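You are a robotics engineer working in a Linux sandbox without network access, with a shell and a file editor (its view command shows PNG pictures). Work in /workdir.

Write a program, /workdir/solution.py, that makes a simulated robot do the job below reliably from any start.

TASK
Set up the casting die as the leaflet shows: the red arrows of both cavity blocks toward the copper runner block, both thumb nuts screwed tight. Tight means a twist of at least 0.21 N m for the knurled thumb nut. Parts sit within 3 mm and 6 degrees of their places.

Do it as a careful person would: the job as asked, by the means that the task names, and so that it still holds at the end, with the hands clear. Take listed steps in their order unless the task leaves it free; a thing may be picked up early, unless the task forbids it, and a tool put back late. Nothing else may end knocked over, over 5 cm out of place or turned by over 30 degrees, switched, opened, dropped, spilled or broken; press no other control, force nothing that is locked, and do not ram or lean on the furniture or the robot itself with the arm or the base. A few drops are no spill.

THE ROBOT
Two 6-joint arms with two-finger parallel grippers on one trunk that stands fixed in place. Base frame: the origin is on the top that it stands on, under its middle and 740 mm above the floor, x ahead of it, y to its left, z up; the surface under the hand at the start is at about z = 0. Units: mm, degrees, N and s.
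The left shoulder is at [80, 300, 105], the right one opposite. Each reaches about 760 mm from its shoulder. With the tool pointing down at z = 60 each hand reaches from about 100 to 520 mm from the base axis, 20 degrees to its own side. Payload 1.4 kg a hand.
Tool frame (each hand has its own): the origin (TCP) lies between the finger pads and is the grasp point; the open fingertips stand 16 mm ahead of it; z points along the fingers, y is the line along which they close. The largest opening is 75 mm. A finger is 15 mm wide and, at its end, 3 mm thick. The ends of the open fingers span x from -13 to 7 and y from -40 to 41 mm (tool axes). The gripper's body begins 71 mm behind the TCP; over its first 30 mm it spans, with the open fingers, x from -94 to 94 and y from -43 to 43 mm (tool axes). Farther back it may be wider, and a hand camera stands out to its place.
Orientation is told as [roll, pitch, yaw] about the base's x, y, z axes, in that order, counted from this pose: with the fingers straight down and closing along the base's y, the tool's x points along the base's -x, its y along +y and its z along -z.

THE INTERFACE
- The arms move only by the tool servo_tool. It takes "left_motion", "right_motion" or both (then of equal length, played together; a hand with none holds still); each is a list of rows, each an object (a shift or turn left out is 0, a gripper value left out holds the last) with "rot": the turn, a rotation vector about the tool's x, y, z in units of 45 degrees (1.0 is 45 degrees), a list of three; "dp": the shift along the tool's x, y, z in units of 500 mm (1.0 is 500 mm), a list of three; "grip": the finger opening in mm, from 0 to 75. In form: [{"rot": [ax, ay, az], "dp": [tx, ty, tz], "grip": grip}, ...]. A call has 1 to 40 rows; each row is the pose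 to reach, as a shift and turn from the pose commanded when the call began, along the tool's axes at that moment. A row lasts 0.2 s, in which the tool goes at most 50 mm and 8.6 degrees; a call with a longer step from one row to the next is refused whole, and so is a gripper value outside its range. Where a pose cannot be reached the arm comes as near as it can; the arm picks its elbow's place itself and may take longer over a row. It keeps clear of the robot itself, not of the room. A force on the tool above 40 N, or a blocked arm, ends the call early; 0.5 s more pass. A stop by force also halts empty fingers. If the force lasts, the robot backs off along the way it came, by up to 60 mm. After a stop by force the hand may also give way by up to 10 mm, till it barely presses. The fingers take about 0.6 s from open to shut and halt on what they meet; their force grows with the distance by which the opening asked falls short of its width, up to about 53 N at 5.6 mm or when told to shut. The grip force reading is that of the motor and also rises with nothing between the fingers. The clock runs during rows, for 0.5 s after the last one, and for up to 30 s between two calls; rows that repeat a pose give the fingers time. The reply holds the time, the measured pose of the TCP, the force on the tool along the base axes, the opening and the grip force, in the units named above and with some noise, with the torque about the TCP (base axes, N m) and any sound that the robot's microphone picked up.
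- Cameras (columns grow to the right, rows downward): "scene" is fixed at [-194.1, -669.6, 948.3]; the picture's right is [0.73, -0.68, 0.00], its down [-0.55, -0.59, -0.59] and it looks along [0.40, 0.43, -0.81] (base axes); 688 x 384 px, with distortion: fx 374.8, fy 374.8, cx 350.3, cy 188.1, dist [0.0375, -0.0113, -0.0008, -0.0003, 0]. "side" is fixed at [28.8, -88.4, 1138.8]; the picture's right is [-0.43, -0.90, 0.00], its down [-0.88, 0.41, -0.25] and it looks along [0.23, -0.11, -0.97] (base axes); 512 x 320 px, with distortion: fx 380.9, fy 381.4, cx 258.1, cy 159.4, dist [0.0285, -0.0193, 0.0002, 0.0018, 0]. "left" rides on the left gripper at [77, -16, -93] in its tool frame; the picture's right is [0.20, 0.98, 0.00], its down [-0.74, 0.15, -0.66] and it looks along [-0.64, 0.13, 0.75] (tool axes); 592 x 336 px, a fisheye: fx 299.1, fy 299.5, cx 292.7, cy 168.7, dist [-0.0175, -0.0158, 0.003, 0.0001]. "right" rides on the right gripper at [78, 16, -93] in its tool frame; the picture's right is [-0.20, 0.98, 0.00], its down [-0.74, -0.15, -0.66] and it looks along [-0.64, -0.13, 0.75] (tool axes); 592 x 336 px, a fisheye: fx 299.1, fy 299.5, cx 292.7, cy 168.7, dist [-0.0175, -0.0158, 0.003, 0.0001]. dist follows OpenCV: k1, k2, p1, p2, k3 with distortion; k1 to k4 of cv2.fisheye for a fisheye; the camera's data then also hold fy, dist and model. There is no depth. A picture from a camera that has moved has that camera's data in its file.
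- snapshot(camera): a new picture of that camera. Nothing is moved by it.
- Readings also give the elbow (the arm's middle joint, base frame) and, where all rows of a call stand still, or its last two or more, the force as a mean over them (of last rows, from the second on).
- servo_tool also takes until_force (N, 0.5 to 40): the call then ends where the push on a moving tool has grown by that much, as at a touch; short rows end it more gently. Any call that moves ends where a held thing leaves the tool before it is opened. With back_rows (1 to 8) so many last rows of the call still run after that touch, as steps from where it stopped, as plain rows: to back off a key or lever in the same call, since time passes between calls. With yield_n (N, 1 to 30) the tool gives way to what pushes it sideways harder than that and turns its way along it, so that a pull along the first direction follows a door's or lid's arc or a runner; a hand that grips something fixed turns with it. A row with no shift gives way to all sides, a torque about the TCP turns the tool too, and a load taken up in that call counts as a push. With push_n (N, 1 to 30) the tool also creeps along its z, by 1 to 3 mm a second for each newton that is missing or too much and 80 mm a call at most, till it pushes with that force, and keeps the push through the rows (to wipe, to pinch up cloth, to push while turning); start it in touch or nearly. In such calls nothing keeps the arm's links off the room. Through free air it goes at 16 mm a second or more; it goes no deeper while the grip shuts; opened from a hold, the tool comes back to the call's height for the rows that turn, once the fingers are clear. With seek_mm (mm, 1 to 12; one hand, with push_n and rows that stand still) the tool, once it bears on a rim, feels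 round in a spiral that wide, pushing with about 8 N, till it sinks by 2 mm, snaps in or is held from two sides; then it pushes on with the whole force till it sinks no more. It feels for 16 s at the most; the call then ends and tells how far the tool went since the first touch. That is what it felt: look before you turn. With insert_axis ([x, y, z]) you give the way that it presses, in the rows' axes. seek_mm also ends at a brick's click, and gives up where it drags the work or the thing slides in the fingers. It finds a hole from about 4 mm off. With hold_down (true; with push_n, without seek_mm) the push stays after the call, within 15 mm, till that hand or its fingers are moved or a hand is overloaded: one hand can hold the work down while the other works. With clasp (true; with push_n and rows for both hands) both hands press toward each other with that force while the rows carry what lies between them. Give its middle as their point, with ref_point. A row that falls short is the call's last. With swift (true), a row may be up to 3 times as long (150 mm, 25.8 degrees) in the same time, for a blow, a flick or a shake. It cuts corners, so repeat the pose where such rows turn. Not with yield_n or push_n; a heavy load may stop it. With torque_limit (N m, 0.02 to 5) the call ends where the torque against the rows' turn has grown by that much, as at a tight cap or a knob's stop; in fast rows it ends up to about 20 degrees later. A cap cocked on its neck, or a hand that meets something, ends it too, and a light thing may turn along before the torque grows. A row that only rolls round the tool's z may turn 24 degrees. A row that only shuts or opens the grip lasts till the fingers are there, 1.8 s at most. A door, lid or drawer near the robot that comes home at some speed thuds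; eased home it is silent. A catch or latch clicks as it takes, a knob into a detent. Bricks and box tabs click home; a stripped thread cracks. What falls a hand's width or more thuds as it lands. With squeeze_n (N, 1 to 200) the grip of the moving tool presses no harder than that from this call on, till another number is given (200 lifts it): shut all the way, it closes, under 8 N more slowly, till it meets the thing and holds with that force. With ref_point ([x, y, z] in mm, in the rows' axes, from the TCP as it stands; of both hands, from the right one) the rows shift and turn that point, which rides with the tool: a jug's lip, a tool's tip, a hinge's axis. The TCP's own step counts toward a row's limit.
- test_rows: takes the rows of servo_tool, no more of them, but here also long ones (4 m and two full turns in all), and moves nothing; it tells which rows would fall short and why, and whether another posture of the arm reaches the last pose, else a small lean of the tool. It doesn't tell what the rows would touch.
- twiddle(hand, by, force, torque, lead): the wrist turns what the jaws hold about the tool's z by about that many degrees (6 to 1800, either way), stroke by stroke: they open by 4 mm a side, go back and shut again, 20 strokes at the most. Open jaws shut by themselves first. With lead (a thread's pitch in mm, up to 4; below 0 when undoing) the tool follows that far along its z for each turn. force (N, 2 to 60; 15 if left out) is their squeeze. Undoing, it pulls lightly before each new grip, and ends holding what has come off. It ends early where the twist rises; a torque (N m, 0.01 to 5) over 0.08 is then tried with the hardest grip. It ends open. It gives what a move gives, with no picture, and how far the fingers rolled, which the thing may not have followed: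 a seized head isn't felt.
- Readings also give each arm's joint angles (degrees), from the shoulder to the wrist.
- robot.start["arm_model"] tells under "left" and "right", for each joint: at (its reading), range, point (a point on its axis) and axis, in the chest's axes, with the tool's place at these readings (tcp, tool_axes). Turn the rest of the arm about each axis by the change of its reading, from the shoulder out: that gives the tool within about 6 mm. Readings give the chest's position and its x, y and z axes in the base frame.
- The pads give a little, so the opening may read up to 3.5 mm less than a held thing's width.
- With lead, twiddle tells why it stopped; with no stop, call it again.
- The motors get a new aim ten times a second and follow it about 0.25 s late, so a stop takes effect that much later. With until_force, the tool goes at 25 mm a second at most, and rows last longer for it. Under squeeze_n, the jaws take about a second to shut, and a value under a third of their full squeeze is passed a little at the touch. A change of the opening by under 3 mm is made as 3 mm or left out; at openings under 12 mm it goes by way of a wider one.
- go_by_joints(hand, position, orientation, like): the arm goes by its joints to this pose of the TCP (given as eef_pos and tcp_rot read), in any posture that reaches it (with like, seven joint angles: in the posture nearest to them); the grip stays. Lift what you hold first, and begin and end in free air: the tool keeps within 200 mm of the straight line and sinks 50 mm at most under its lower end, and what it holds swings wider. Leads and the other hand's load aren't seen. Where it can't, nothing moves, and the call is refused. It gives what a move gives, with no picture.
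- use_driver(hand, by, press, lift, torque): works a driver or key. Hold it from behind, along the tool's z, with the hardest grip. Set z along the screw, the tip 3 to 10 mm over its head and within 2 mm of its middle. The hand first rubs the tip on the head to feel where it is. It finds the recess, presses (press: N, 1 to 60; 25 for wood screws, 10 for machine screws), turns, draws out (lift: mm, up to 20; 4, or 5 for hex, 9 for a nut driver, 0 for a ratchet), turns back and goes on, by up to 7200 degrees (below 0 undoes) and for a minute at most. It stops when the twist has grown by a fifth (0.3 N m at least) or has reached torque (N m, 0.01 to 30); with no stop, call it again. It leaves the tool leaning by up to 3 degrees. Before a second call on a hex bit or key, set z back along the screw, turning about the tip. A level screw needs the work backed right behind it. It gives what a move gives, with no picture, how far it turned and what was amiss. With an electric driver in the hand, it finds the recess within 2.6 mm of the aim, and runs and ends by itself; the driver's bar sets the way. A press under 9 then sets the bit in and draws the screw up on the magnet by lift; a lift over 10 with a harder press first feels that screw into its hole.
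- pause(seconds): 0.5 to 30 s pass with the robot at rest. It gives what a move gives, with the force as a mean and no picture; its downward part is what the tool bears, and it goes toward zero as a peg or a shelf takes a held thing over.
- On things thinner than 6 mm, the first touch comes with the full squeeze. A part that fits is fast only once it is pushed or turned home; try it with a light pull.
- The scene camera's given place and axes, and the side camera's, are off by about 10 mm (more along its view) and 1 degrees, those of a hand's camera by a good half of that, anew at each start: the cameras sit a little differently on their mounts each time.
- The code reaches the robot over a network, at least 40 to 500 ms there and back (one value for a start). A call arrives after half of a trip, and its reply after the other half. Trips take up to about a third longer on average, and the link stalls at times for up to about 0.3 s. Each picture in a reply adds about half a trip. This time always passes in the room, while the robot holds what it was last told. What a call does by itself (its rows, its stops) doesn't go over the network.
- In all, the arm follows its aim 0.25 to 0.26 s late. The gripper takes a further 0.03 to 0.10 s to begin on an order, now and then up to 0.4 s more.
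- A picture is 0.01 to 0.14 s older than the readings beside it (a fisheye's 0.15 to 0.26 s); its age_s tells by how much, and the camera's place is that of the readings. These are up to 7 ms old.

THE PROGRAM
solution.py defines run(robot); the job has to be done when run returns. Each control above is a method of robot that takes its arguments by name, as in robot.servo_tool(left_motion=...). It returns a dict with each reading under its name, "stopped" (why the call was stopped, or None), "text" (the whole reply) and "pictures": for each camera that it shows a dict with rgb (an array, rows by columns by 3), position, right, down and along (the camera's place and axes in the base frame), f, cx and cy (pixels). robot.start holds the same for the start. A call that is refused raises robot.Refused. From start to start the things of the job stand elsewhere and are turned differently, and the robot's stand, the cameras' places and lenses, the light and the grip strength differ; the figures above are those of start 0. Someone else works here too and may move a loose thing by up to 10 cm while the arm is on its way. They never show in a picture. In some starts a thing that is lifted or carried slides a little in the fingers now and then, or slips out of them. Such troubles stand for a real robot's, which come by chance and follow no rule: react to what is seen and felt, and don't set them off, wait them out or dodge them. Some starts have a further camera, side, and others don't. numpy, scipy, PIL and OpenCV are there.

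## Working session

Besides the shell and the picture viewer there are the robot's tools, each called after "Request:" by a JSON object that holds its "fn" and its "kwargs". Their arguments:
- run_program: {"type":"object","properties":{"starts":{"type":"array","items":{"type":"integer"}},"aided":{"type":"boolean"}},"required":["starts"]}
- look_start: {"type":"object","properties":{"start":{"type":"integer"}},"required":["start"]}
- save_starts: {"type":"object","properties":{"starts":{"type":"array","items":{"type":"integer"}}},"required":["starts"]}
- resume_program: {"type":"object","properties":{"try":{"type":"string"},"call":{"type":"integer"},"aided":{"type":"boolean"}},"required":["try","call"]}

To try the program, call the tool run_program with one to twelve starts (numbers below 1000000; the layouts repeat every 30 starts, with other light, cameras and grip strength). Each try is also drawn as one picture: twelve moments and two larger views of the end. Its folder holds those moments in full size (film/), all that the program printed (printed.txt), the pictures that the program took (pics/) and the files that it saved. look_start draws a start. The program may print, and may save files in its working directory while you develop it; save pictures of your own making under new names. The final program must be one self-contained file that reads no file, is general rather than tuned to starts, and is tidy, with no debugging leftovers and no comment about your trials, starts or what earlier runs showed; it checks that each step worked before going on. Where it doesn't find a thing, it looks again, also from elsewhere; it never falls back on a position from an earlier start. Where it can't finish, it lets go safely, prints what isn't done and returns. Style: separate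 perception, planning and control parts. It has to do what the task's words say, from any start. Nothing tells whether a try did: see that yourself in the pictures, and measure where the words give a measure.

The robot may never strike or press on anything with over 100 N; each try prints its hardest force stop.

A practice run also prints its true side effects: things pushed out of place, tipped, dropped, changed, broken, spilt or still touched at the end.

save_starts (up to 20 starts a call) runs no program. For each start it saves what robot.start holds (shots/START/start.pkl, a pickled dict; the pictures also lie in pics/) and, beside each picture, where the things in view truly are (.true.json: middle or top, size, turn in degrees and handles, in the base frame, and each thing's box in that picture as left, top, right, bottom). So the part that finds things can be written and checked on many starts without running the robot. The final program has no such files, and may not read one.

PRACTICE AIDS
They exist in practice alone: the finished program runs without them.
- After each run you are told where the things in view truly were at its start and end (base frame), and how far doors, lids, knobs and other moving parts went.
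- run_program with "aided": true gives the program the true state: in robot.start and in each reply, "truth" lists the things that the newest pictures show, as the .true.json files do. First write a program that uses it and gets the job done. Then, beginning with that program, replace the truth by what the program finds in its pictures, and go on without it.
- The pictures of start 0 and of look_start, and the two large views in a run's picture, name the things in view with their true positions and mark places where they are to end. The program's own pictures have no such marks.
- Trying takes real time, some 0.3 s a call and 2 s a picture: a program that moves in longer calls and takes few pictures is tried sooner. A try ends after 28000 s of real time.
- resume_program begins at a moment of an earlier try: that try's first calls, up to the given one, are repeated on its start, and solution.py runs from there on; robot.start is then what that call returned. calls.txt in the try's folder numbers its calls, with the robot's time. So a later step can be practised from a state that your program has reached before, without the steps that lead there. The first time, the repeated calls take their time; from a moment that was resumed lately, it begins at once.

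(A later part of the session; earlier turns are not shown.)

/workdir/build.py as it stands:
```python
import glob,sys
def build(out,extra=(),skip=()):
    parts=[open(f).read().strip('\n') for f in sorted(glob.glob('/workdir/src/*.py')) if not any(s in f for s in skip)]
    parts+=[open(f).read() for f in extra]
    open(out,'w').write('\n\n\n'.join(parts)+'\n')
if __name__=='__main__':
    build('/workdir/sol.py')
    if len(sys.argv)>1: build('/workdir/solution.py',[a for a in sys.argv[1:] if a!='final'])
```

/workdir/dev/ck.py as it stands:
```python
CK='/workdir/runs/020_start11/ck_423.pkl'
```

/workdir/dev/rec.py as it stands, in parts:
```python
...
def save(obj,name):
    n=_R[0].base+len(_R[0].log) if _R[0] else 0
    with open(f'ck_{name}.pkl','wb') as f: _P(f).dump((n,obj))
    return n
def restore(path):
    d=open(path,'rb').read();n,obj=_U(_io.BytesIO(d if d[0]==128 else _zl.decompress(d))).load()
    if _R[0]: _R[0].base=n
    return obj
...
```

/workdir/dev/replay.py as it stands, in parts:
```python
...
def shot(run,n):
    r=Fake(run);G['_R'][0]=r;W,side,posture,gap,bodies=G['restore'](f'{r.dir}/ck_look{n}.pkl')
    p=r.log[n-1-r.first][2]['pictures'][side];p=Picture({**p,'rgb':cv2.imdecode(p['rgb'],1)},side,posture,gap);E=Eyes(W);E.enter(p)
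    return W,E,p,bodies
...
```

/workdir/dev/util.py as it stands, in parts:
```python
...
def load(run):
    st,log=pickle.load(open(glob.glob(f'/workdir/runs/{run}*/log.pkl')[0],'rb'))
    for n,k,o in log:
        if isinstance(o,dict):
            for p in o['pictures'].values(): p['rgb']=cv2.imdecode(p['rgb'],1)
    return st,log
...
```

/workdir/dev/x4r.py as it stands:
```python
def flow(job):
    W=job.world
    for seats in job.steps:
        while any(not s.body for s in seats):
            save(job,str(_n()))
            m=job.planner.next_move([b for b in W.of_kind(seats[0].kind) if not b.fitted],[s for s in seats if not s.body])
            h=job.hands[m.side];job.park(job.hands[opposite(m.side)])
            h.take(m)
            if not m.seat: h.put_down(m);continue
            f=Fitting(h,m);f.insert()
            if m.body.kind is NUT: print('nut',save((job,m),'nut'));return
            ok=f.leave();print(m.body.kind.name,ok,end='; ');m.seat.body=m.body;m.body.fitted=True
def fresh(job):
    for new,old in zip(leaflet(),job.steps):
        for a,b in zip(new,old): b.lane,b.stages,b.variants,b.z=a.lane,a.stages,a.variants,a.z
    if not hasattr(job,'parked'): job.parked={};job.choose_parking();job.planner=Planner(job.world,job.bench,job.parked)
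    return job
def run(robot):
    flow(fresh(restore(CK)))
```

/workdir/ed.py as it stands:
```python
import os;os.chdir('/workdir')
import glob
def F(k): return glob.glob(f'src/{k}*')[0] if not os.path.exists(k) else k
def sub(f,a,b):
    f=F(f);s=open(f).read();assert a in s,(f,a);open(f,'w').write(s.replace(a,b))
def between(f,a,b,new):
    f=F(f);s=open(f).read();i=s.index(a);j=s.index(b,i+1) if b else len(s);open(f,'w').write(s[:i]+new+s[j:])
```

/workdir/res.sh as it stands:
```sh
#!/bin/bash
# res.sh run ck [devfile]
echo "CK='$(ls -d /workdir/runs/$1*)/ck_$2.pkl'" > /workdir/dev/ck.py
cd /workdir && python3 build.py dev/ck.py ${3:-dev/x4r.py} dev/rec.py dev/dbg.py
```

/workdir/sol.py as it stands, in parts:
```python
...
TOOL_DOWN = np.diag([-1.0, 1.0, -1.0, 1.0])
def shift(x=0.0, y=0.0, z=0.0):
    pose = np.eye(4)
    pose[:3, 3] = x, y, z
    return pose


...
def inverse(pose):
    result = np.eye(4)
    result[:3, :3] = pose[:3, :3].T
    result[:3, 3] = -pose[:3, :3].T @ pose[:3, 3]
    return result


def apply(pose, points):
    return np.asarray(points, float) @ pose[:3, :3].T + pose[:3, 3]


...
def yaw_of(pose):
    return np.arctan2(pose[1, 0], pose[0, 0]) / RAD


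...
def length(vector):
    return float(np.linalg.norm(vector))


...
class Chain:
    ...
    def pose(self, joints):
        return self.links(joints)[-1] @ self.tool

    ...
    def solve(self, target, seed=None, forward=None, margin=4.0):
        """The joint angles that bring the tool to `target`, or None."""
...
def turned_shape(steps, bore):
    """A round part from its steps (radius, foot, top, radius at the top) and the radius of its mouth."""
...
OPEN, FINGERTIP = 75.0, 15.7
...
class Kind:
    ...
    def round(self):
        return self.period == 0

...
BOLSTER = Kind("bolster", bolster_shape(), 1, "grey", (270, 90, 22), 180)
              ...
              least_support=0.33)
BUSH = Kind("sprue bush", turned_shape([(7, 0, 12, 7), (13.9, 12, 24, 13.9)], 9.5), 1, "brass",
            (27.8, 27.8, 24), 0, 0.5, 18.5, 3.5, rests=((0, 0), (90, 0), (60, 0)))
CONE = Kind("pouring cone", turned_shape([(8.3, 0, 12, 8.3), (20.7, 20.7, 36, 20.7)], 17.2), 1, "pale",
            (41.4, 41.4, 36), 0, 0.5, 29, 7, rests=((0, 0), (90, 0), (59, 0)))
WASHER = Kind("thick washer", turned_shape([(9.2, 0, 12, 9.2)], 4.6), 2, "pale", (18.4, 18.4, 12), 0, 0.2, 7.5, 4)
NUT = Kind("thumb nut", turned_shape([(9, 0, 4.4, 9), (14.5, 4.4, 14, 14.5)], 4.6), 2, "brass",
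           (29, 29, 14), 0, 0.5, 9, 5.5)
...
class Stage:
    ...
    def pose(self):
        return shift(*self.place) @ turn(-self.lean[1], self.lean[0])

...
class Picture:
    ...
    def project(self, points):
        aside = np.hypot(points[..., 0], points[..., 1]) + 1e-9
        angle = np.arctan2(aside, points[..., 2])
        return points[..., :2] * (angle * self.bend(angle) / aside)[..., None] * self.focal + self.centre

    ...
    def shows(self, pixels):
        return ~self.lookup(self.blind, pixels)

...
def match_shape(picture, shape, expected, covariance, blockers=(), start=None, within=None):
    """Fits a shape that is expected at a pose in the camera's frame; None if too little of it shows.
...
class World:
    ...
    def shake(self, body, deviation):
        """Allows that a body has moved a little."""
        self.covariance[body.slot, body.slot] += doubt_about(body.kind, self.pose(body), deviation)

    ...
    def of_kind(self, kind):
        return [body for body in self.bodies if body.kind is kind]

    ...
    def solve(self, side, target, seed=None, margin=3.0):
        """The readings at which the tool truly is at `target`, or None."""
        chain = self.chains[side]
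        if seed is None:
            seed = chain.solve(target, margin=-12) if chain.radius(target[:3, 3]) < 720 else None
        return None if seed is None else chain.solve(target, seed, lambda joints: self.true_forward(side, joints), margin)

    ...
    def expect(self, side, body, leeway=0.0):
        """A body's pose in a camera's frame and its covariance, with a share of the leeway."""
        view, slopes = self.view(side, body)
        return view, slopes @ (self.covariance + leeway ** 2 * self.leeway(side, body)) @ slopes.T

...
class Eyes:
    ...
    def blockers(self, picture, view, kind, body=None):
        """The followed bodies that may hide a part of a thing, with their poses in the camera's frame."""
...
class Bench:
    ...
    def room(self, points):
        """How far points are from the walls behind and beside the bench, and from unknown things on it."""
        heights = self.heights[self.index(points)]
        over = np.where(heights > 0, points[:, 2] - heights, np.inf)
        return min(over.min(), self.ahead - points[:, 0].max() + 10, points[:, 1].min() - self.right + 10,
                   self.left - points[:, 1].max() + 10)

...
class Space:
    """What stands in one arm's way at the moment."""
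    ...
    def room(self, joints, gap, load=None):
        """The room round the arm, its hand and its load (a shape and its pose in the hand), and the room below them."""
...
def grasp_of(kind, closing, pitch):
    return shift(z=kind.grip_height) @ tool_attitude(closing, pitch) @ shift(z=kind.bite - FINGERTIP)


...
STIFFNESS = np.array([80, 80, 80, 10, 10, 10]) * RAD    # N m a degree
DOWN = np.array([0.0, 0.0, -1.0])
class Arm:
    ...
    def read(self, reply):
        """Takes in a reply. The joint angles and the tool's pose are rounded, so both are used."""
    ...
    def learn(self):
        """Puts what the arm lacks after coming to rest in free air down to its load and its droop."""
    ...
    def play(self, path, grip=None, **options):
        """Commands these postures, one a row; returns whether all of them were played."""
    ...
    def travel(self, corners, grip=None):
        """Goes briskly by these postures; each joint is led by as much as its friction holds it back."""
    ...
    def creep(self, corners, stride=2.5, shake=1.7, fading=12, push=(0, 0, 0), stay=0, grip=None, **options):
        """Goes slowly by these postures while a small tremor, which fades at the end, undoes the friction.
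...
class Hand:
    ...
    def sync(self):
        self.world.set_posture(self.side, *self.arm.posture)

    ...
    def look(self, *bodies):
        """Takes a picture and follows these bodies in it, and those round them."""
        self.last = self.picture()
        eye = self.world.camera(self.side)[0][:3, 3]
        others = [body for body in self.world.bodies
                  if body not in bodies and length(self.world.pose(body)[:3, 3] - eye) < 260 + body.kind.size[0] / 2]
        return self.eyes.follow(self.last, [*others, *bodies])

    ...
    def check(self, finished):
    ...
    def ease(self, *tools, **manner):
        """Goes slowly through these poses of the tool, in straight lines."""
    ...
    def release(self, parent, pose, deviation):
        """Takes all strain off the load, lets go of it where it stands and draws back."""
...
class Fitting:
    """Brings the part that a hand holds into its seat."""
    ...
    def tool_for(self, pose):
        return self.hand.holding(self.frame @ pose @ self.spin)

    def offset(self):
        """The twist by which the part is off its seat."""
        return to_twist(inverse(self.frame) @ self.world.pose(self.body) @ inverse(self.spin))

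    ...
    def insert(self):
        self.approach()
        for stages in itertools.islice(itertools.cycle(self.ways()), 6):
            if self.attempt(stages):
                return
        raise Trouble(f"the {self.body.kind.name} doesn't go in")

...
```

View /workdir/v/f.png

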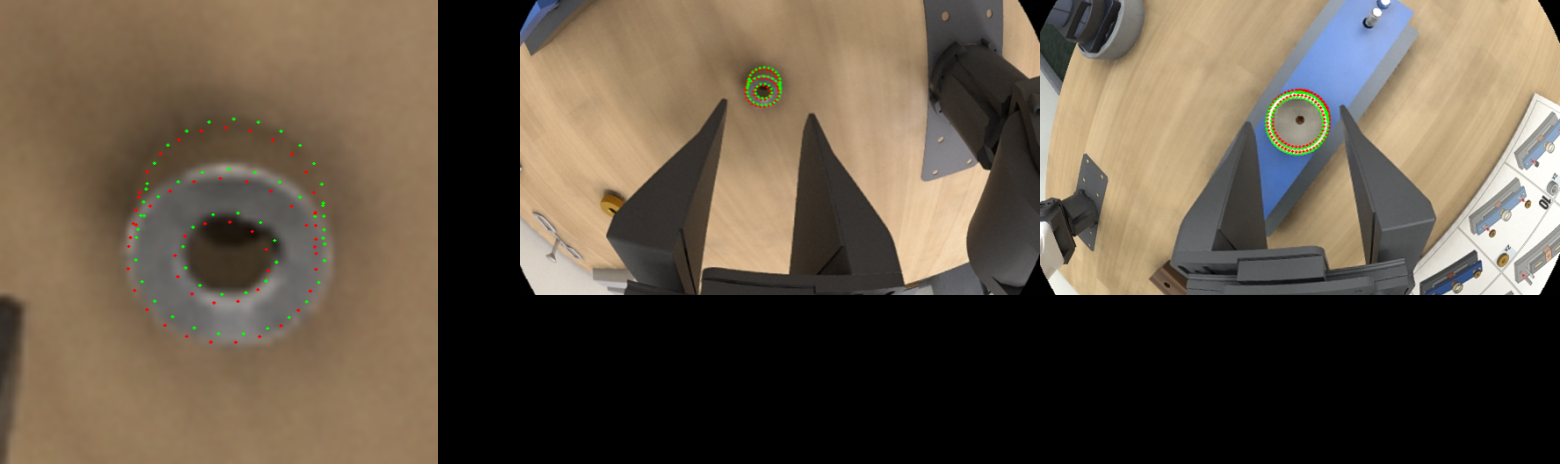

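```bash
cd /workdir && cat > t30.py <<'E'
from dev.replay import *
def fit(looks,kind,make,p0,steps):
    S=[]
    for a in looks:
        run,n=a.split(':');W,E,p,bodies=shot(run,int(n))
        for b in W.of_kind(kind):
            v,c=W.expect(p.side,b,.3);mid=apply(v,kind.middle)
            if mid[2]>.6*length(mid) and length(mid)<210 and p.shows(p.project(mid[None]))[0]: S.append((p,v,c+np.diag([1,1,0,0,0,0.]),E.blockers(p,v,kind,b)))
    def score(q):
        sh=make(*q);return [ (lambda m:m.support if m else 0)(match_shape(p,sh,v,c,bl)) for p,v,c,bl in S]
    q=np.array(p0,float);best=np.mean(score(q));print(kind.name,len(S),q,np.round(score(q),2))
    for sc in (1,1,.5):
        for i,st in enumerate(steps):
            for d in (-2,-1,1,2):
                r=q.copy();r[i]+=d*st*sc;s=np.mean(score(r))
                if s>best+.002: best,qq=s,r;q2=r
            q=locals().get('q2',q) if 'q2' in locals() else q
    print(' ->',q,np.round(score(q),2))
if __name__=='__main__':
  fit(['022:450'],WASHER,lambda r,b,h:turned_shape([(r,0,h,r)],b),(9.8,4.8,12),(.2,.2,.3))
  fit(['020:396','020:398','020:400','020:402','020:408','020:423'],BUSH,lambda r,b,s,z:turned_shape([(s,0,z,s),(r,z,24,r)],b),(13.9,9.5,7,12),(.2,.2,.3,.4))
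  fit(['020:425','020:427','020:429','020:433','022:447'],CONE,lambda r,b,z:turned_shape([(8.3,0,12,8.3),(r,z,36,r)],b),(20.7,17.2,20.7),(.2,.2,.6))
  fit(['016:220','016:222','017:224'],NUT,lambda r,b,s,z:turned_shape([(s,0,z,s),(r,z,14,r)],b),(14.5,4.6,9,4.4),(.2,.2,.5,.4))
E
python3 t30.py
```

```text
thick washer 1 [ 9.8  4.8 12. ] [0.51]
 -> [10.   4.4 11.4] [0.59]
sprue bush 6 [13.9  9.5  7.  12. ] [0.63 0.64 0.64 0.65 0.74 0.82]
 -> [13.7  9.7  7.  11.2] [0.72 0.74 0.69 0.71 0.84 0.78]
pouring cone 5 [20.7 17.2 20.7] [0.78 0.75 0.77 0.78 0.9 ]
 -> [20.5 17.2 20.7] [0.77 0.75 0.83 0.78 0.9 ]
thumb nut 2 [14.5  4.6  9.   4.4] [0.68 0.66]
 -> [14.7  4.4  7.   5.2] [0.77 0.77]
```

```bash
cd /workdir && python3 - <<'E'
from ed import *
sub('24','turned_shape([(9.2, 0, 12, 9.2)], 4.6), 2, "pale", (18.4, 18.4, 12), 0, 0.2, 7.5, 4)','turned_shape([(9.9, 0, 11.7, 9.9)], 4.5), 2, "pale", (19.8, 19.8, 12), 0, 0.2, 7.5, 4,\n              least_support=0.42)')
sub('24','[(7, 0, 12, 7), (13.9, 12, 24, 13.9)], 9.5)','[(7, 0, 11.5, 7), (13.7, 11.5, 24, 13.7)], 9.7)')
sub('24','(27.8, 27.8, 24)','(27.4, 27.4, 24)')
sub('24','[(9, 0, 4.4, 9), (14.5, 4.4, 14, 14.5)], 4.6)','[(7.5, 0, 5, 7.5), (14.7, 5, 14, 14.7)], 4.4)')
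E
ls runs/022*/ck_[0-9]*; ./res.sh 022 447
```

```text
runs/022_start11/ck_423.pkl
runs/022_start11/ck_447.pkl
```

Request:
{"fn": "resume_program", "kwargs": {"try": "022_start11", "call": 447}}

```text
start 11: the program ran to its end; ended at 1441 s after 81 calls; force stops 0; side effects: sd nut0 is still touched; picture: runs/023_start11/film.png
truly, at the start (base frame, mm): copper runner block middle [394.0, 216.0, 19.0], turned -165.0 degrees; cavity block middle [513.0, 321.0, 10.0], turned 63.0 degrees; slot core middle [213.0, 81.0, 10.0], turned 76.0 degrees; cover block middle [298.0, 317.0, 6.0], turned -167.0 degrees; thick washer middle [199.0, 268.0, 6.0], turned -87.0 degrees; cavity block middle [142.0, -114.0, 10.0], turned 67.0 degrees; slot core middle [410.0, -153.0, 10.0], turned 27.0 degrees; cover block middle [134.0, 30.0, 6.0], turned -8.0 degrees; thick washer middle [467.0, -192.0, 6.0], turned 60.0 degrees; guide pillar middle [257.0, -279.0, 35.0], turned -104.0 degrees; guide pillar middle [306.0, -291.0, 35.0], turned -104.0 degrees; clamp plate middle [415.0, 38.0, 6.0], turned -79.0 degrees; sprue bush middle [444.0, -438.0, 12.0], turned -47.0 degrees; pouring cone middle [176.0, -270.0, 18.0], turned 146.0 degrees; knurled thumb nut middle [386.0, 336.0, 7.0], turned 93.0 degrees; knurled thumb nut middle [295.0, -451.0, 7.0], turned -10.0 degrees
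truly, at the end (base frame, mm): copper runner block middle [285.0, 40.0, 29.0], turned -90.0 degrees; cavity block middle [285.0, 89.0, 26.0], turned -90.0 degrees; cover block middle [284.0, 90.0, 42.0], turned 90.0 degrees; thick washer middle [285.0, 137.0, 66.0], turned 169.0 degrees; cavity block middle [285.0, -9.0, 26.0], turned 90.0 degrees; cover block middle [284.0, -9.0, 42.0], turned -90.0 degrees; thick washer middle [285.0, -57.0, 66.0], turned 90.0 degrees; guide pillar middle [285.0, -80.0, 37.0], turned -143.0 degrees; guide pillar middle [285.0, 160.0, 37.0], turned 3.0 degrees; clamp plate middle [284.0, 39.0, 54.0], turned -90.0 degrees; sprue bush middle [285.0, 38.0, 60.0], turned 86.0 degrees; pouring cone middle [285.0, 38.0, 82.0], turned 10.0 degrees; knurled thumb nut middle [285.0, 137.0, 89.0], turned 32.0 degrees; knurled thumb nut middle [295.0, -451.0, 7.0], turned -10.0 degrees; die bolster middle [285.0, 40.0, 45.0], turned -90.0 degrees; wooden pin stand middle [341.0, -300.0, 11.0], turned -103.0 degrees
thick washer True; thick washer True; nut 528
cpu 11 calls 528
```

```bash
cd /workdir && cat runs/023*/trace.txt | cut -c1-100 | sed 's/gap//' | grep -v "look . / . [0-9./]*  "; cat > dev/x5.py <<'E'
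def run(robot):
    job,m=restore(CK);h=job.hands[m.side];a=h.arm;f=Fitting(h,m);h.load=None
    for i in range(5):
        r=robot.twiddle(hand=m.side,by=1800,force=15,torque=0.3,lead=1.25);a.read(r);h.sync()
        print([l for l in r['text'].split('\n') if not l.startswith(('left_','right_','chest'))],a.joints,a.gap,f.offset()[:3],a.force)
        if r['stopped']: break
E
./res.sh 023 nut dev/x5.py
```

```text
448 TAKE thick washer left pitch 0 cost 6.5 seat [187.5 264.0 0.0]
  460 look 6 / 6 0.68/0.59 0.58/0.45  [-1.3 0.2 49.9 0.8 -1.0 0.5]  18.4 w 0.2
  465 look 5 / 6 0.74/0.59 0.48/0.40  [-1.2 -3.7 38.0 8.1 -8.6 -0.3]  18.4 w 0.2
  467 look 5 / 6 0.77/0.59 0.48/0.39  [-1.7 -2.3 37.5 8.3 -8.3 -0.1]  18.4 w 0.2
    468 stage [-0.5 -0.8 27.8 8.9 -8.9 -0.3] [-0.9 1.4 0.0]
    469 stage [1.0 0.9 24.7 8.5 -8.5 0.0] [-0.2 0.7 0.2]
    470 stage [0.5 1.1 19.7 -0.2 0.0 0.3] [0.5 -0.3 -0.6]
    471 stage [0.5 0.6 -1.0 0.3 -0.4 -0.3] [-1.7 1.2 3.5]
    472 stage [0.0 0.0 -0.6 0.0 -0.1 -0.0] [-1.0 -0.1 -0.8]
  473 look 5 / 6 0.59/0.33 0.45/0.39  [-0.4 -0.1 -0.4 0.2 -0.2 -0.0]  18.4 w 0.2
  attempt True [-8.5 -8.5]
478 TAKE thick washer right pitch 0 cost 7.6 seat [448.1 -198.7 -0.0]
  492 look 7 / 7 0.75/0.59 0.64/0.41  [1.0 -0.7 48.1 -0.7 -0.7 0.3]  17.5 w 0.2
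  497 look 6 / 6 0.74/0.59 0.61/0.39  [-1.3 1.0 37.4 -8.4 -8.4 -0.1]  17.5 w 0.2
    498 stage [-0.6 0.8 27.6 -8.6 -8.8 -0.0] [-0.1 0.2 -0.4]
    499 stage [0.1 -0.9 25.1 -8.5 -8.4 -0.1] [-1.0 -0.7 -0.9]
    500 stage [0.4 -1.0 21.4 -0.1 0.3 -0.3] [-0.6 -0.1 1.2]
    501 stage [0.4 -0.6 -0.7 0.0 0.2 -0.1] [-0.2 0.6 4.5]
    502 stage [0.4 0.1 -0.0 0.1 -0.0 0.2] [-0.9 -0.7 0.5]
  503 look 6 / 6 0.53/0.48 0.57/0.39  [0.5 -0.2 0.0 -0.0 -0.1 0.2]  17.5 w 0.2
  attempt True [-8.5 8.5]
508 TAKE thumb nut left pitch 0 cost 4.8 seat [375.7 329.5 0.0]
  518 look 7 / 7 0.66/0.66 0.54/0.39  [0.2 -0.2 38.6 0.3 0.0 0.3]  28.9 w 0.5
  522 look 7 / 7 0.61/0.66 0.54/0.36  [-0.7 -1.0 26.2 -0.2 -9.9 -0.2]  28.9 w 0.5
  524 look 7 / 7 0.62/0.65 0.55/0.36  [-1.2 -0.4 26.3 0.0 -9.7 -0.1]  28.9 w 0.5
    525 stage [-1.1 0.3 15.5 0.2 -10.3 -0.2] [-0.3 0.8 0.0]
    526 stage [1.5 0.2 12.5 -0.2 -10.4 0.1] [-0.7 0.4 -1.3]
    527 stage [-0.2 0.0 9.8 -0.5 0.0 0.2] [-0.5 0.3 -0.6]
  528 look 7 / 7 0.65/0.65 0.51/0.36  [-0.3 0.2 9.9 -0.5 -0.0 0.2]  28.9 w 0.5
  attempt True [-10.0 0.0]
```

Request:
{"fn": "resume_program", "kwargs": {"try": "023_start11", "call": 528}}

```text
start 11: the program ran to its end; ended at 1532 s after 2 calls; force stops 0; side effects: sd nut0 is still touched; picture: runs/024_start11/film.png
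truly, at the start (base frame, mm): copper runner block middle [394.0, 216.0, 19.0], turned -165.0 degrees; cavity block middle [513.0, 321.0, 10.0], turned 63.0 degrees; slot core middle [213.0, 81.0, 10.0], turned 76.0 degrees; cover block middle [298.0, 317.0, 6.0], turned -167.0 degrees; thick washer middle [199.0, 268.0, 6.0], turned -87.0 degrees; cavity block middle [142.0, -114.0, 10.0], turned 67.0 degrees; slot core middle [410.0, -153.0, 10.0], turned 27.0 degrees; cover block middle [134.0, 30.0, 6.0], turned -8.0 degrees; thick washer middle [467.0, -192.0, 6.0], turned 60.0 degrees; guide pillar middle [257.0, -279.0, 35.0], turned -104.0 degrees; guide pillar middle [306.0, -291.0, 35.0], turned -104.0 degrees; clamp plate middle [415.0, 38.0, 6.0], turned -79.0 degrees; sprue bush middle [444.0, -438.0, 12.0], turned -47.0 degrees; pouring cone middle [176.0, -270.0, 18.0], turned 146.0 degrees; knurled thumb nut middle [386.0, 336.0, 7.0], turned 93.0 degrees; knurled thumb nut middle [295.0, -451.0, 7.0], turned -10.0 degrees
truly, at the end (base frame, mm): copper runner block middle [285.0, 40.0, 29.0], turned -90.0 degrees; cavity block middle [285.0, 89.0, 26.0], turned -90.0 degrees; cover block middle [284.0, 90.0, 42.0], turned 90.0 degrees; thick washer middle [285.0, 137.0, 66.0], turned 180.0 degrees; cavity block middle [285.0, -9.0, 26.0], turned 90.0 degrees; cover block middle [284.0, -9.0, 42.0], turned -90.0 degrees; thick washer middle [285.0, -57.0, 66.0], turned 88.0 degrees; guide pillar middle [284.0, -80.0, 37.0], turned -144.0 degrees; guide pillar middle [285.0, 160.0, 37.0], turned 11.0 degrees; clamp plate middle [285.0, 39.0, 54.0], turned -90.0 degrees; sprue bush middle [285.0, 39.0, 60.0], turned 85.0 degrees; pouring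 cone middle [285.0, 38.0, 82.0], turned 10.0 degrees; knurled thumb nut middle [285.0, 137.0, 86.0], turned 179.0 degrees; knurled thumb nut middle [295.0, -451.0, 7.0], turned -10.0 degrees; die bolster middle [285.0, 40.0, 45.0], turned -90.0 degrees; wooden pin stand middle [341.0, -300.0, 11.0], turned -103.0 degrees
['time_s: 1502.8', 'fingers rolled: 224.0', 'strokes: 8'] [ 45.58   1.42 110.16  67.26  87.84 -91.39] 45.6 [ 0.85  0.59 -0.38] [ 1.6 -0.7  0.1]
['time_s: 1531.6', 'fingers rolled: 3.0', 'strokes: 3', 'stopped: the arm has no room for the strokes'] [  45.52   -1.96  115.43   66.16   87.89 -117.13] 28.7 [ 2.06 -2.79 -9.24] [ 2.9 -2.8  1. ]
cpu 0 calls 530
```

```bash
cd /workdir && tail -4 runs/024*/calls.txt; cat runs/024*/printed.txt | head; ls runs/024*/film; python3 - <<'E'
import pickle,cv2,glob
s,l=pickle.load(open('/workdir/runs/024_start11/log.pkl','rb'))
for n,k,o in l: print([x for x in o['text'].split('\n') if not x.startswith(('right','chest'))])
s,l=pickle.load(open('/workdir/runs/023_start11/log.pkl','rb'))
print([x for x in l[-2][2]['text'].split('\n') if not x.startswith(('right','chest'))])
E
```

```text
527 1440.7 s servo_tool
528 1440.8 s snapshot
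529 1502.8 s twiddle
530 1531.6 s twiddle
['time_s: 1502.8', 'fingers rolled: 224.0', 'strokes: 8'] [ 45.58   1.42 110.16  67.26  87.84 -91.39] 45.6 [ 0.85  0.59 -0.38] [ 1.6 -0.7  0.1]
['time_s: 1531.6', 'fingers rolled: 3.0', 'strokes: 3', 'stopped: the arm has no room for the strokes'] [  45.52   -1.96  115.43   66.16   87.89 -117.13] 28.7 [ 2.06 -2.79 -9.24] [ 2.9 -2.8  1. ]
cpu 0 calls 530
00_1203s.png
01_1203s.png
02_1267s.png
03_1267s.png
04_1338s.png
05_1338s.png
06_1413s.png
07_1413s.png
08_1503s.png
09_1503s.png
10_1532s.png
11_1532s.png
['time_s: 1502.8', 'left_eef_pos: [284.6, 124.6, 93.0]', 'left_tcp_rot: [1.2, -2.1, -137.0]', 'left_contact_force: [1.6, -0.7, 0.1]', 'left_mean force: [2.09, -1.7, 0.46]', 'left_ft_torque: [-0.03, -0.03, 0.01]', 'left_finger_gap: 45.6', 'left_finger_force: 0.0', 'left_joint angles: [45.6, 1.4, 0.0, 110.2, 67.3, 87.8, -91.4]', 'left_elbow: [78.9, 281.0, 369.2]', 'fingers rolled: 224.0', 'strokes: 8']
['time_s: 1531.6', 'left_eef_pos: [280.6, 122.5, 84.9]', 'left_tcp_rot: [1.3, -1.7, -162.7]', 'left_contact_force: [2.9, -2.8, 1.0]', 'left_ft_torque: [-0.02, 0.11, 0.08]', 'left_finger_gap: 28.7', 'left_finger_force: 12.8', 'left_joint angles: [45.5, -2.0, 0.0, 115.4, 66.2, 87.9, -117.1]', 'left_elbow: [68.0, 292.0, 368.7]', 'fingers rolled: 3.0', 'strokes: 3', 'stopped: the arm has no room for the strokes']
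['time_s: 1440.9', 'left_eef_pos: [284.4, 129.3, 102.4]', 'left_tcp_rot: [-1.6, -2.4, -47.2]', 'left_contact_force: [-0.5, 0.3, -0.6]', 'left_mean force: [-0.15, 0.67, -0.83]', 'left_ft_torque: [0.0, -0.03, -0.03]', 'left_finger_gap: 28.9', 'left_finger_force: 51.9', 'left_joint angles: [37.6, 9.9, 0.0, 98.7, 69.4, 88.0, -9.6]', 'left_elbow: [112.0, 259.9, 364.9]', "left joints allow a turn about the tool's z of: [110.0, -130.0]"]
```

View /workdir/runs/024_start11/film.png

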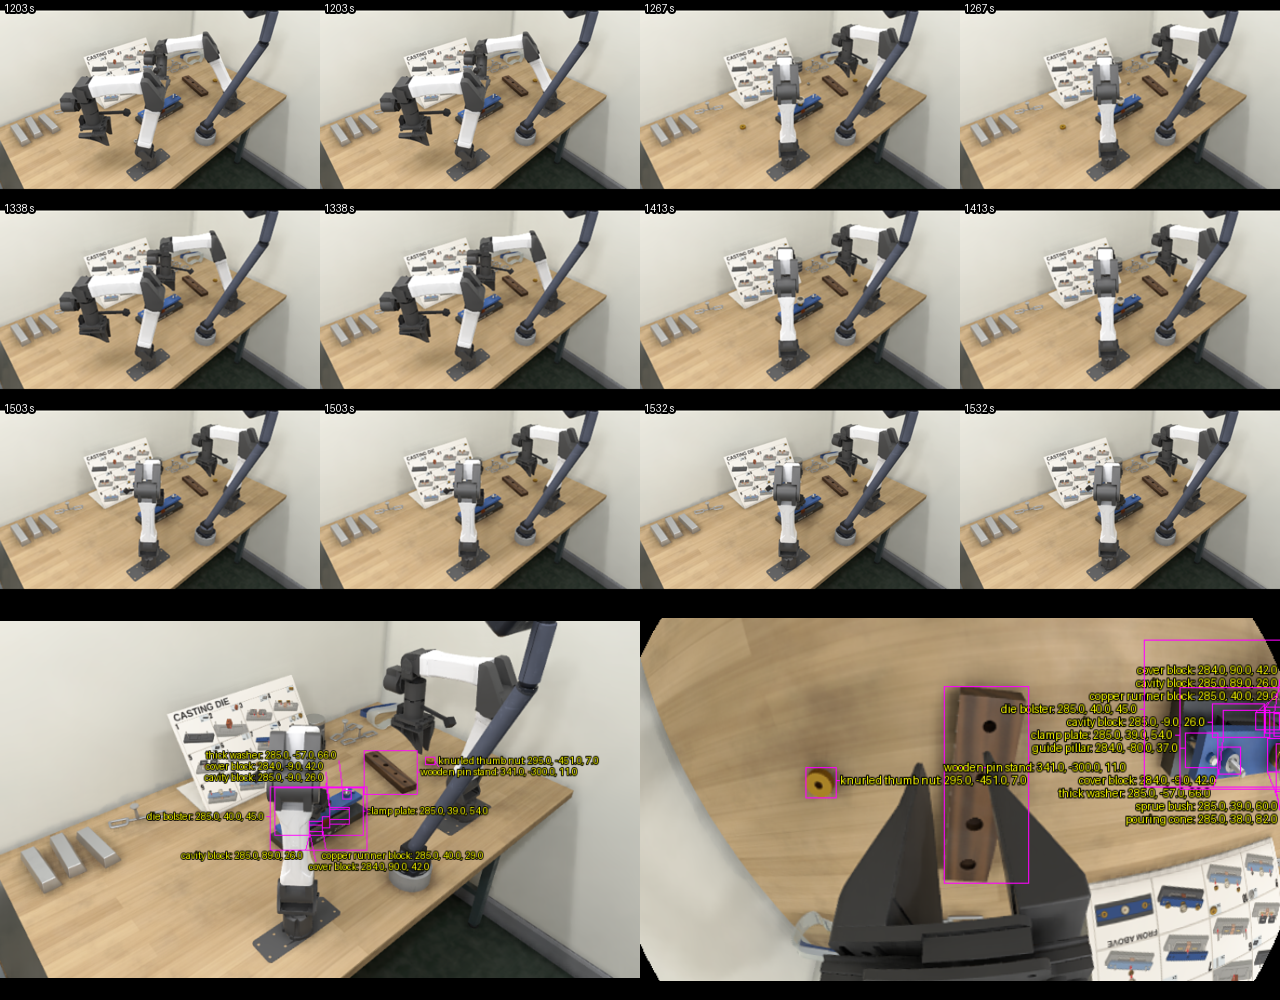

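```bash
cd /workdir && cat > src/66_screwing.py <<'E'
# ======================================================================================
# Control: screwing a nut down
# ======================================================================================


class Screwing:
    """Turns a nut that is on its stud, stroke by stroke. The squeeze is light, so the pads act as a clutch."""

    def __init__(self, hand, body, seat):
        self.hand, self.arm, self.world, self.body, self.seat = hand, hand.arm, hand.world, body, seat
        self.die = self.world.of_kind(BOLSTER)[0]

    @property
    def frame(self):
        return self.world.pose(self.die) @ self.seat.pose

    def height(self):
        return (inverse(self.frame) @ self.world.pose(self.body))[2, 3]

    def sweep(self):
        """The postures of the longest clockwise stroke round the nut."""
        hand, space = self.hand, Space(self.world, self.hand.bench, self.hand.side, self.body)
        centre = self.frame @ shift(z=self.height())
        now = yaw_of(inverse(centre) @ self.world.pose(hand.side) @ TOOL_DOWN)
        halves = []
        for step in (8, -8):
            half = [self.arm.goal]
            for yaw in now + step * np.arange(step < 0, 32):
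                joints = self.world.solve(hand.side, centre @ shift(z=-2) @ grasp_of(NUT, yaw, 0), half[-1], margin=5)
                if joints is None or space.room(joints, NUT.size[0] + 12)[0] < 3:
                    break
                half.append(joints)
            halves.append(half[1:])
        return halves[0][::-1] + halves[1]

    def twist(self, sweep):
        """The twist on the nut, from how far the joints lag behind the end of a stroke."""
        along = (sweep[-1] - sweep[-2]) / 8
        return STIFFNESS * (self.arm.goal - self.arm.joints) @ along
E
cat > dev/x5.py <<'E'
def run(robot):
    job,m=restore(CK);h=job.hands[m.side];a=h.arm;f=Fitting(h,m);W=job.world
    h.ease(f.tool_for(shift(z=6)),push=3*DOWN,stay=4,fading=2);print('pushed',f.offset())
    h.release(f.die,f.frame@shift(z=f.offset()[2]),np.array([.3,.3,1.5,.3,.3,.3]))
    s=Screwing(h,m.body,m.seat)
    for i in range(12):
        sw=s.sweep();k=np.argmin([np.abs(q-a.goal).max() for q in sw])
        h.check(a.travel(sw[:k][::-1] or sw[:1]));a.creep([],shake=1.9,fading=10);a.learn();h.sync()
        W.shake(m.body,np.array([.01,.01,1.5,.01,.01,.01]));h.look(m.body)
        tip=(inverse(s.frame)@W.pose(h.side))[:3,3]-(0,0,FINGERTIP)
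        a.play([a.aim]*2,0,squeeze_n=10);g=a.gap;ff=a.reply[h.side+'_finger_force']
        h.check(a.travel(sw[1:]))
        print(i,len(sw)*8-8,'h',round(s.height(),1),'tip',tip,g,ff,'twist',round(s.twist(sw),2),'lag6',round((a.goal-a.joints)[5],1),a.reply[h.side+'_ft_torque'][2],a.force)
        if i==8: save((job,m),'nut')
        a.play([a.aim]*2,NUT.size[0]+10)
E
./res.sh 023 nut dev/x5.py
```

```text
(no output)
```

Request:
{"fn": "resume_program", "kwargs": {"try": "023_start11", "call": 528}}

```text
start 11: the program ran to its end; ended at 1805 s after 88 calls; force stops 0; side effects: sd nut0 is still touched; picture: runs/025_start11/film.png
truly, at the start (base frame, mm): copper runner block middle [394.0, 216.0, 19.0], turned -165.0 degrees; cavity block middle [513.0, 321.0, 10.0], turned 63.0 degrees; slot core middle [213.0, 81.0, 10.0], turned 76.0 degrees; cover block middle [298.0, 317.0, 6.0], turned -167.0 degrees; thick washer middle [199.0, 268.0, 6.0], turned -87.0 degrees; cavity block middle [142.0, -114.0, 10.0], turned 67.0 degrees; slot core middle [410.0, -153.0, 10.0], turned 27.0 degrees; cover block middle [134.0, 30.0, 6.0], turned -8.0 degrees; thick washer middle [467.0, -192.0, 6.0], turned 60.0 degrees; guide pillar middle [257.0, -279.0, 35.0], turned -104.0 degrees; guide pillar middle [306.0, -291.0, 35.0], turned -104.0 degrees; clamp plate middle [415.0, 38.0, 6.0], turned -79.0 degrees; sprue bush middle [444.0, -438.0, 12.0], turned -47.0 degrees; pouring cone middle [176.0, -270.0, 18.0], turned 146.0 degrees; knurled thumb nut middle [386.0, 336.0, 7.0], turned 93.0 degrees; knurled thumb nut middle [295.0, -451.0, 7.0], turned -10.0 degrees
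truly, at the end (base frame, mm): copper runner block middle [285.0, 40.0, 29.0], turned -90.0 degrees; cavity block middle [285.0, 89.0, 26.0], turned -90.0 degrees; cover block middle [284.0, 90.0, 42.0], turned 90.0 degrees; thick washer middle [284.0, 137.0, 66.0], turned -180.0 degrees; cavity block middle [285.0, -9.0, 26.0], turned 90.0 degrees; cover block middle [284.0, -9.0, 42.0], turned -90.0 degrees; thick washer middle [285.0, -57.0, 67.0], turned 89.0 degrees; guide pillar middle [285.0, -80.0, 37.0], turned -144.0 degrees; clamp plate middle [284.0, 39.0, 54.0], turned -90.0 degrees; sprue bush middle [285.0, 39.0, 61.0], turned 86.0 degrees; pouring cone middle [285.0, 39.0, 83.0], turned 10.0 degrees; knurled thumb nut middle [285.0, 137.0, 79.0], turned 5.0 degrees; knurled thumb nut middle [295.0, -451.0, 7.0], turned -10.0 degrees; die bolster middle [285.0, 40.0, 45.0], turned -90.0 degrees; wooden pin stand middle [341.0, -300.0, 11.0], turned -103.0 degrees; leaflet middle [609.0, 40.0, 133.0], turned -90.0 degrees
pushed [ 0.73  0.44  6.73  0.07 -0.08  0.1 ]
0 232 h 6.6 tip [-0.03 -0.8   7.52] 29.3 13.4 twist -0.01 lag6 -0.2 0.04 [ 2.  -3.2  0.6]
1 232 h 6.6 tip [-0.16 -0.81  7.71] 29.4 10.5 twist 0.06 lag6 -0.5 0.07 [ 2.9 -2.6  0.4]
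2 240 h 5.8 tip [-0.16  0.1   7.35] 29.1 8.6 twist 0.09 lag6 -0.2 0.04 [ 0.5 -2.9  0.4]
3 240 h 5.2 tip [-0.   -0.07  7.76] 28.9 9.6 twist -0.02 lag6 -0.4 0.07 [ 3.3 -2.6  1.9]
4 240 h 4.0 tip [ 0.29 -0.17  6.11] 28.9 10.1 twist -0.05 lag6 -0.2 0.08 [ 2.2 -1.5  0.2]
5 240 h 2.6 tip [ 0.08 -0.14  5.21] 28.9 10.2 twist 0.12 lag6 -0.3 0.04 [ 1.9 -2.3  1. ]
6 240 h 2.5 tip [-0.17  0.26  3.75] 28.9 10.5 twist 0.08 lag6 -0.2 0.07 [ 2.  -3.3 -0.1]
7 232 h 1.7 tip [-0.23 -0.19  3.85] 29.3 12.5 twist -0.01 lag6 -0.3 0.07 [ 1.9 -2.3  0.8]
8 232 h 0.8 tip [-0.56  0.15  2.55] 29.3 13.7 twist -0.04 lag6 -0.1 0.07 [ 1.5 -2.6  0.6]
9 232 h 0.3 tip [-0.81 -0.64  1.88] 28.9 12.8 twist 0.2 lag6 -0.9 0.17 [ 1.6 -2.9  1.8]
Traceback (most recent call last):
  File "solution.py", line 2114, in run
    try: _run(r)
         ~~~~^^^
  File "solution.py", line 2066, in run
    h.check(a.travel(sw[1:]))
    ~~~~~~~^^^^^^^^^^^^^^^^^^
  File "solution.py", line 1774, in check
    raise Trouble(f"the {self.side} arm was stopped: {self.arm.reply['stopped']}")
<run_path>.Trouble: the left arm was stopped: stopped in row 40 (left hand): the held thing left the tool; the commanded pose is now the measured one
cpu 3 calls 616
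```

```bash
cd /workdir && cat > dev/x5.py <<'E'
def run(robot):
    job,m=restore(CK);h=job.hands[m.side];a=h.arm;f=Fitting(h,m);W=job.world
    s=Screwing(h,m.body,m.seat)
    def tr():
        r=robot.snapshot(camera=h.side);T=r['truth'];T=T['things'] if isinstance(T,dict) else T[h.side] if False else T
        return [(t['name'][-3:],t['centre'][2],t['yaw'],t['tilt']) for t in T if t['name'][-3:] in ('nut','ate','ster') and t['centre'][2]>40]
    for sq in (10,10,15,20,30,40,200):
        a.play([a.aim]*2,NUT.size[0]+10)
        sw=s.sweep();k=np.argmin([np.abs(q-a.goal).max() for q in sw])
        h.check(a.travel(sw[:k][::-1] or sw[:1]));a.creep([],shake=1.9,fading=10);a.learn();h.sync()
        a.play([a.aim]*2,0,squeeze_n=sq);g=a.gap;ff=a.reply[h.side+'_finger_force'];out=[]
        for lo,hi in ((1,6),(6,12),(12,20)):
            ok=a.travel(sw[lo:hi]);out.append((ok,round(s.twist(sw[:hi]),2),round((a.goal-a.joints)[5],1),a.reply[h.side+'_ft_torque'][2]))
        print(sq,g,ff,np.array(out).ravel(),tr())
E
./res.sh 025 nut dev/x5.py; python3 -c "
import pickle,sys
sys.path.insert(0,'.')
from dev.replay import *
print(at('025','nut')[0].base)"
```

```text
601
```

Request:
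{"fn": "resume_program", "kwargs": {"try": "025_start11", "call": 601, "aided": true}}

```text
start 11: the program ran to its end; ended at 1931 s after 62 calls; force stops 0; side effects: none; picture: runs/026_start11/film.png
truly, at the start (base frame, mm): copper runner block middle [394.0, 216.0, 19.0], turned -165.0 degrees; cavity block middle [513.0, 321.0, 10.0], turned 63.0 degrees; slot core middle [213.0, 81.0, 10.0], turned 76.0 degrees; cover block middle [298.0, 317.0, 6.0], turned -167.0 degrees; thick washer middle [199.0, 268.0, 6.0], turned -87.0 degrees; cavity block middle [142.0, -114.0, 10.0], turned 67.0 degrees; slot core middle [410.0, -153.0, 10.0], turned 27.0 degrees; cover block middle [134.0, 30.0, 6.0], turned -8.0 degrees; thick washer middle [467.0, -192.0, 6.0], turned 60.0 degrees; guide pillar middle [257.0, -279.0, 35.0], turned -104.0 degrees; guide pillar middle [306.0, -291.0, 35.0], turned -104.0 degrees; clamp plate middle [415.0, 38.0, 6.0], turned -79.0 degrees; sprue bush middle [444.0, -438.0, 12.0], turned -47.0 degrees; pouring cone middle [176.0, -270.0, 18.0], turned 146.0 degrees; knurled thumb nut middle [386.0, 336.0, 7.0], turned 93.0 degrees; knurled thumb nut middle [295.0, -451.0, 7.0], turned -10.0 degrees
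truly, at the end (base frame, mm): copper runner block middle [285.0, 40.0, 29.0], turned -90.0 degrees; cavity block middle [284.0, 89.0, 26.0], turned -90.0 degrees; cover block middle [284.0, 90.0, 42.0], turned 90.0 degrees; thick washer middle [284.0, 138.0, 65.0], turned 179.0 degrees; cavity block middle [285.0, -9.0, 26.0], turned 90.0 degrees; cover block middle [284.0, -9.0, 42.0], turned -90.0 degrees; thick washer middle [285.0, -57.0, 81.0], turned 89.0 degrees; guide pillar middle [285.0, -80.0, 37.0], turned -144.0 degrees; guide pillar middle [284.0, 160.0, 37.0], turned 4.0 degrees; clamp plate middle [284.0, 40.0, 61.0], turned -90.0 degrees; sprue bush middle [284.0, 40.0, 67.0], turned 86.0 degrees; pouring cone middle [285.0, 42.0, 89.0], turned 10.0 degrees; knurled thumb nut middle [285.0, 137.0, 78.0], turned -125.0 degrees; knurled thumb nut middle [295.0, -451.0, 7.0], turned -10.0 degrees; die bolster middle [285.0, 40.0, 45.0], turned -90.0 degrees; wooden pin stand middle [341.0, -300.0, 11.0], turned -103.0 degrees
10 28.9 13.5 [ 1.    0.07 -0.5   0.12  1.    0.11 -0.5   0.14  1.    0.15 -0.5   0.15] [('ate', 54.0, -90.0, 0), ('nut', 79.0, 7.0, 0)]
10 29.4 10.0 [ 1.    0.09  0.1   0.06  1.    0.12 -0.6   0.1   1.    0.1  -0.7   0.15] [('ate', 54.0, -90.0, 0), ('nut', 79.0, 6.0, 0)]
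15 29.4 10.4 [ 1.    0.03 -0.3   0.09  0.    0.    0.   -0.02  1.    0.09  0.6   0.03] [('ate', 54.0, -90.0, 0), ('nut', 79.0, 3.0, 0)]
20 29.1 19.4 [ 1.   -0.01 -0.9   0.22  1.    0.12 -0.7   0.11  0.    0.    0.    0.06] [('ate', 55.0, -90.0, 1), ('nut', 79.0, -13.0, 0)]
30 28.3 30.2 [ 1.    0.23 -1.7   0.28  1.    0.26 -1.6   0.3   1.    0.35 -2.    0.3 ] [('ate', 58.0, -90.0, 2), ('nut', 79.0, -61.0, 0)]
40 28.9 36.1 [ 1.    0.26 -2.1   0.42  1.    0.18 -1.3   0.26  1.    0.26 -1.1   0.23] [('ate', 59.0, -90.0, 3), ('nut', 79.0, -85.0, 0)]
200 28.9 51.9 [ 1.    0.5  -3.    0.51  1.    0.55 -2.9   0.48  0.    0.    0.   -0.05] [('ate', 61.0, -90.0, 5), ('nut', 78.0, -125.0, 0)]
cpu 1 calls 663
```

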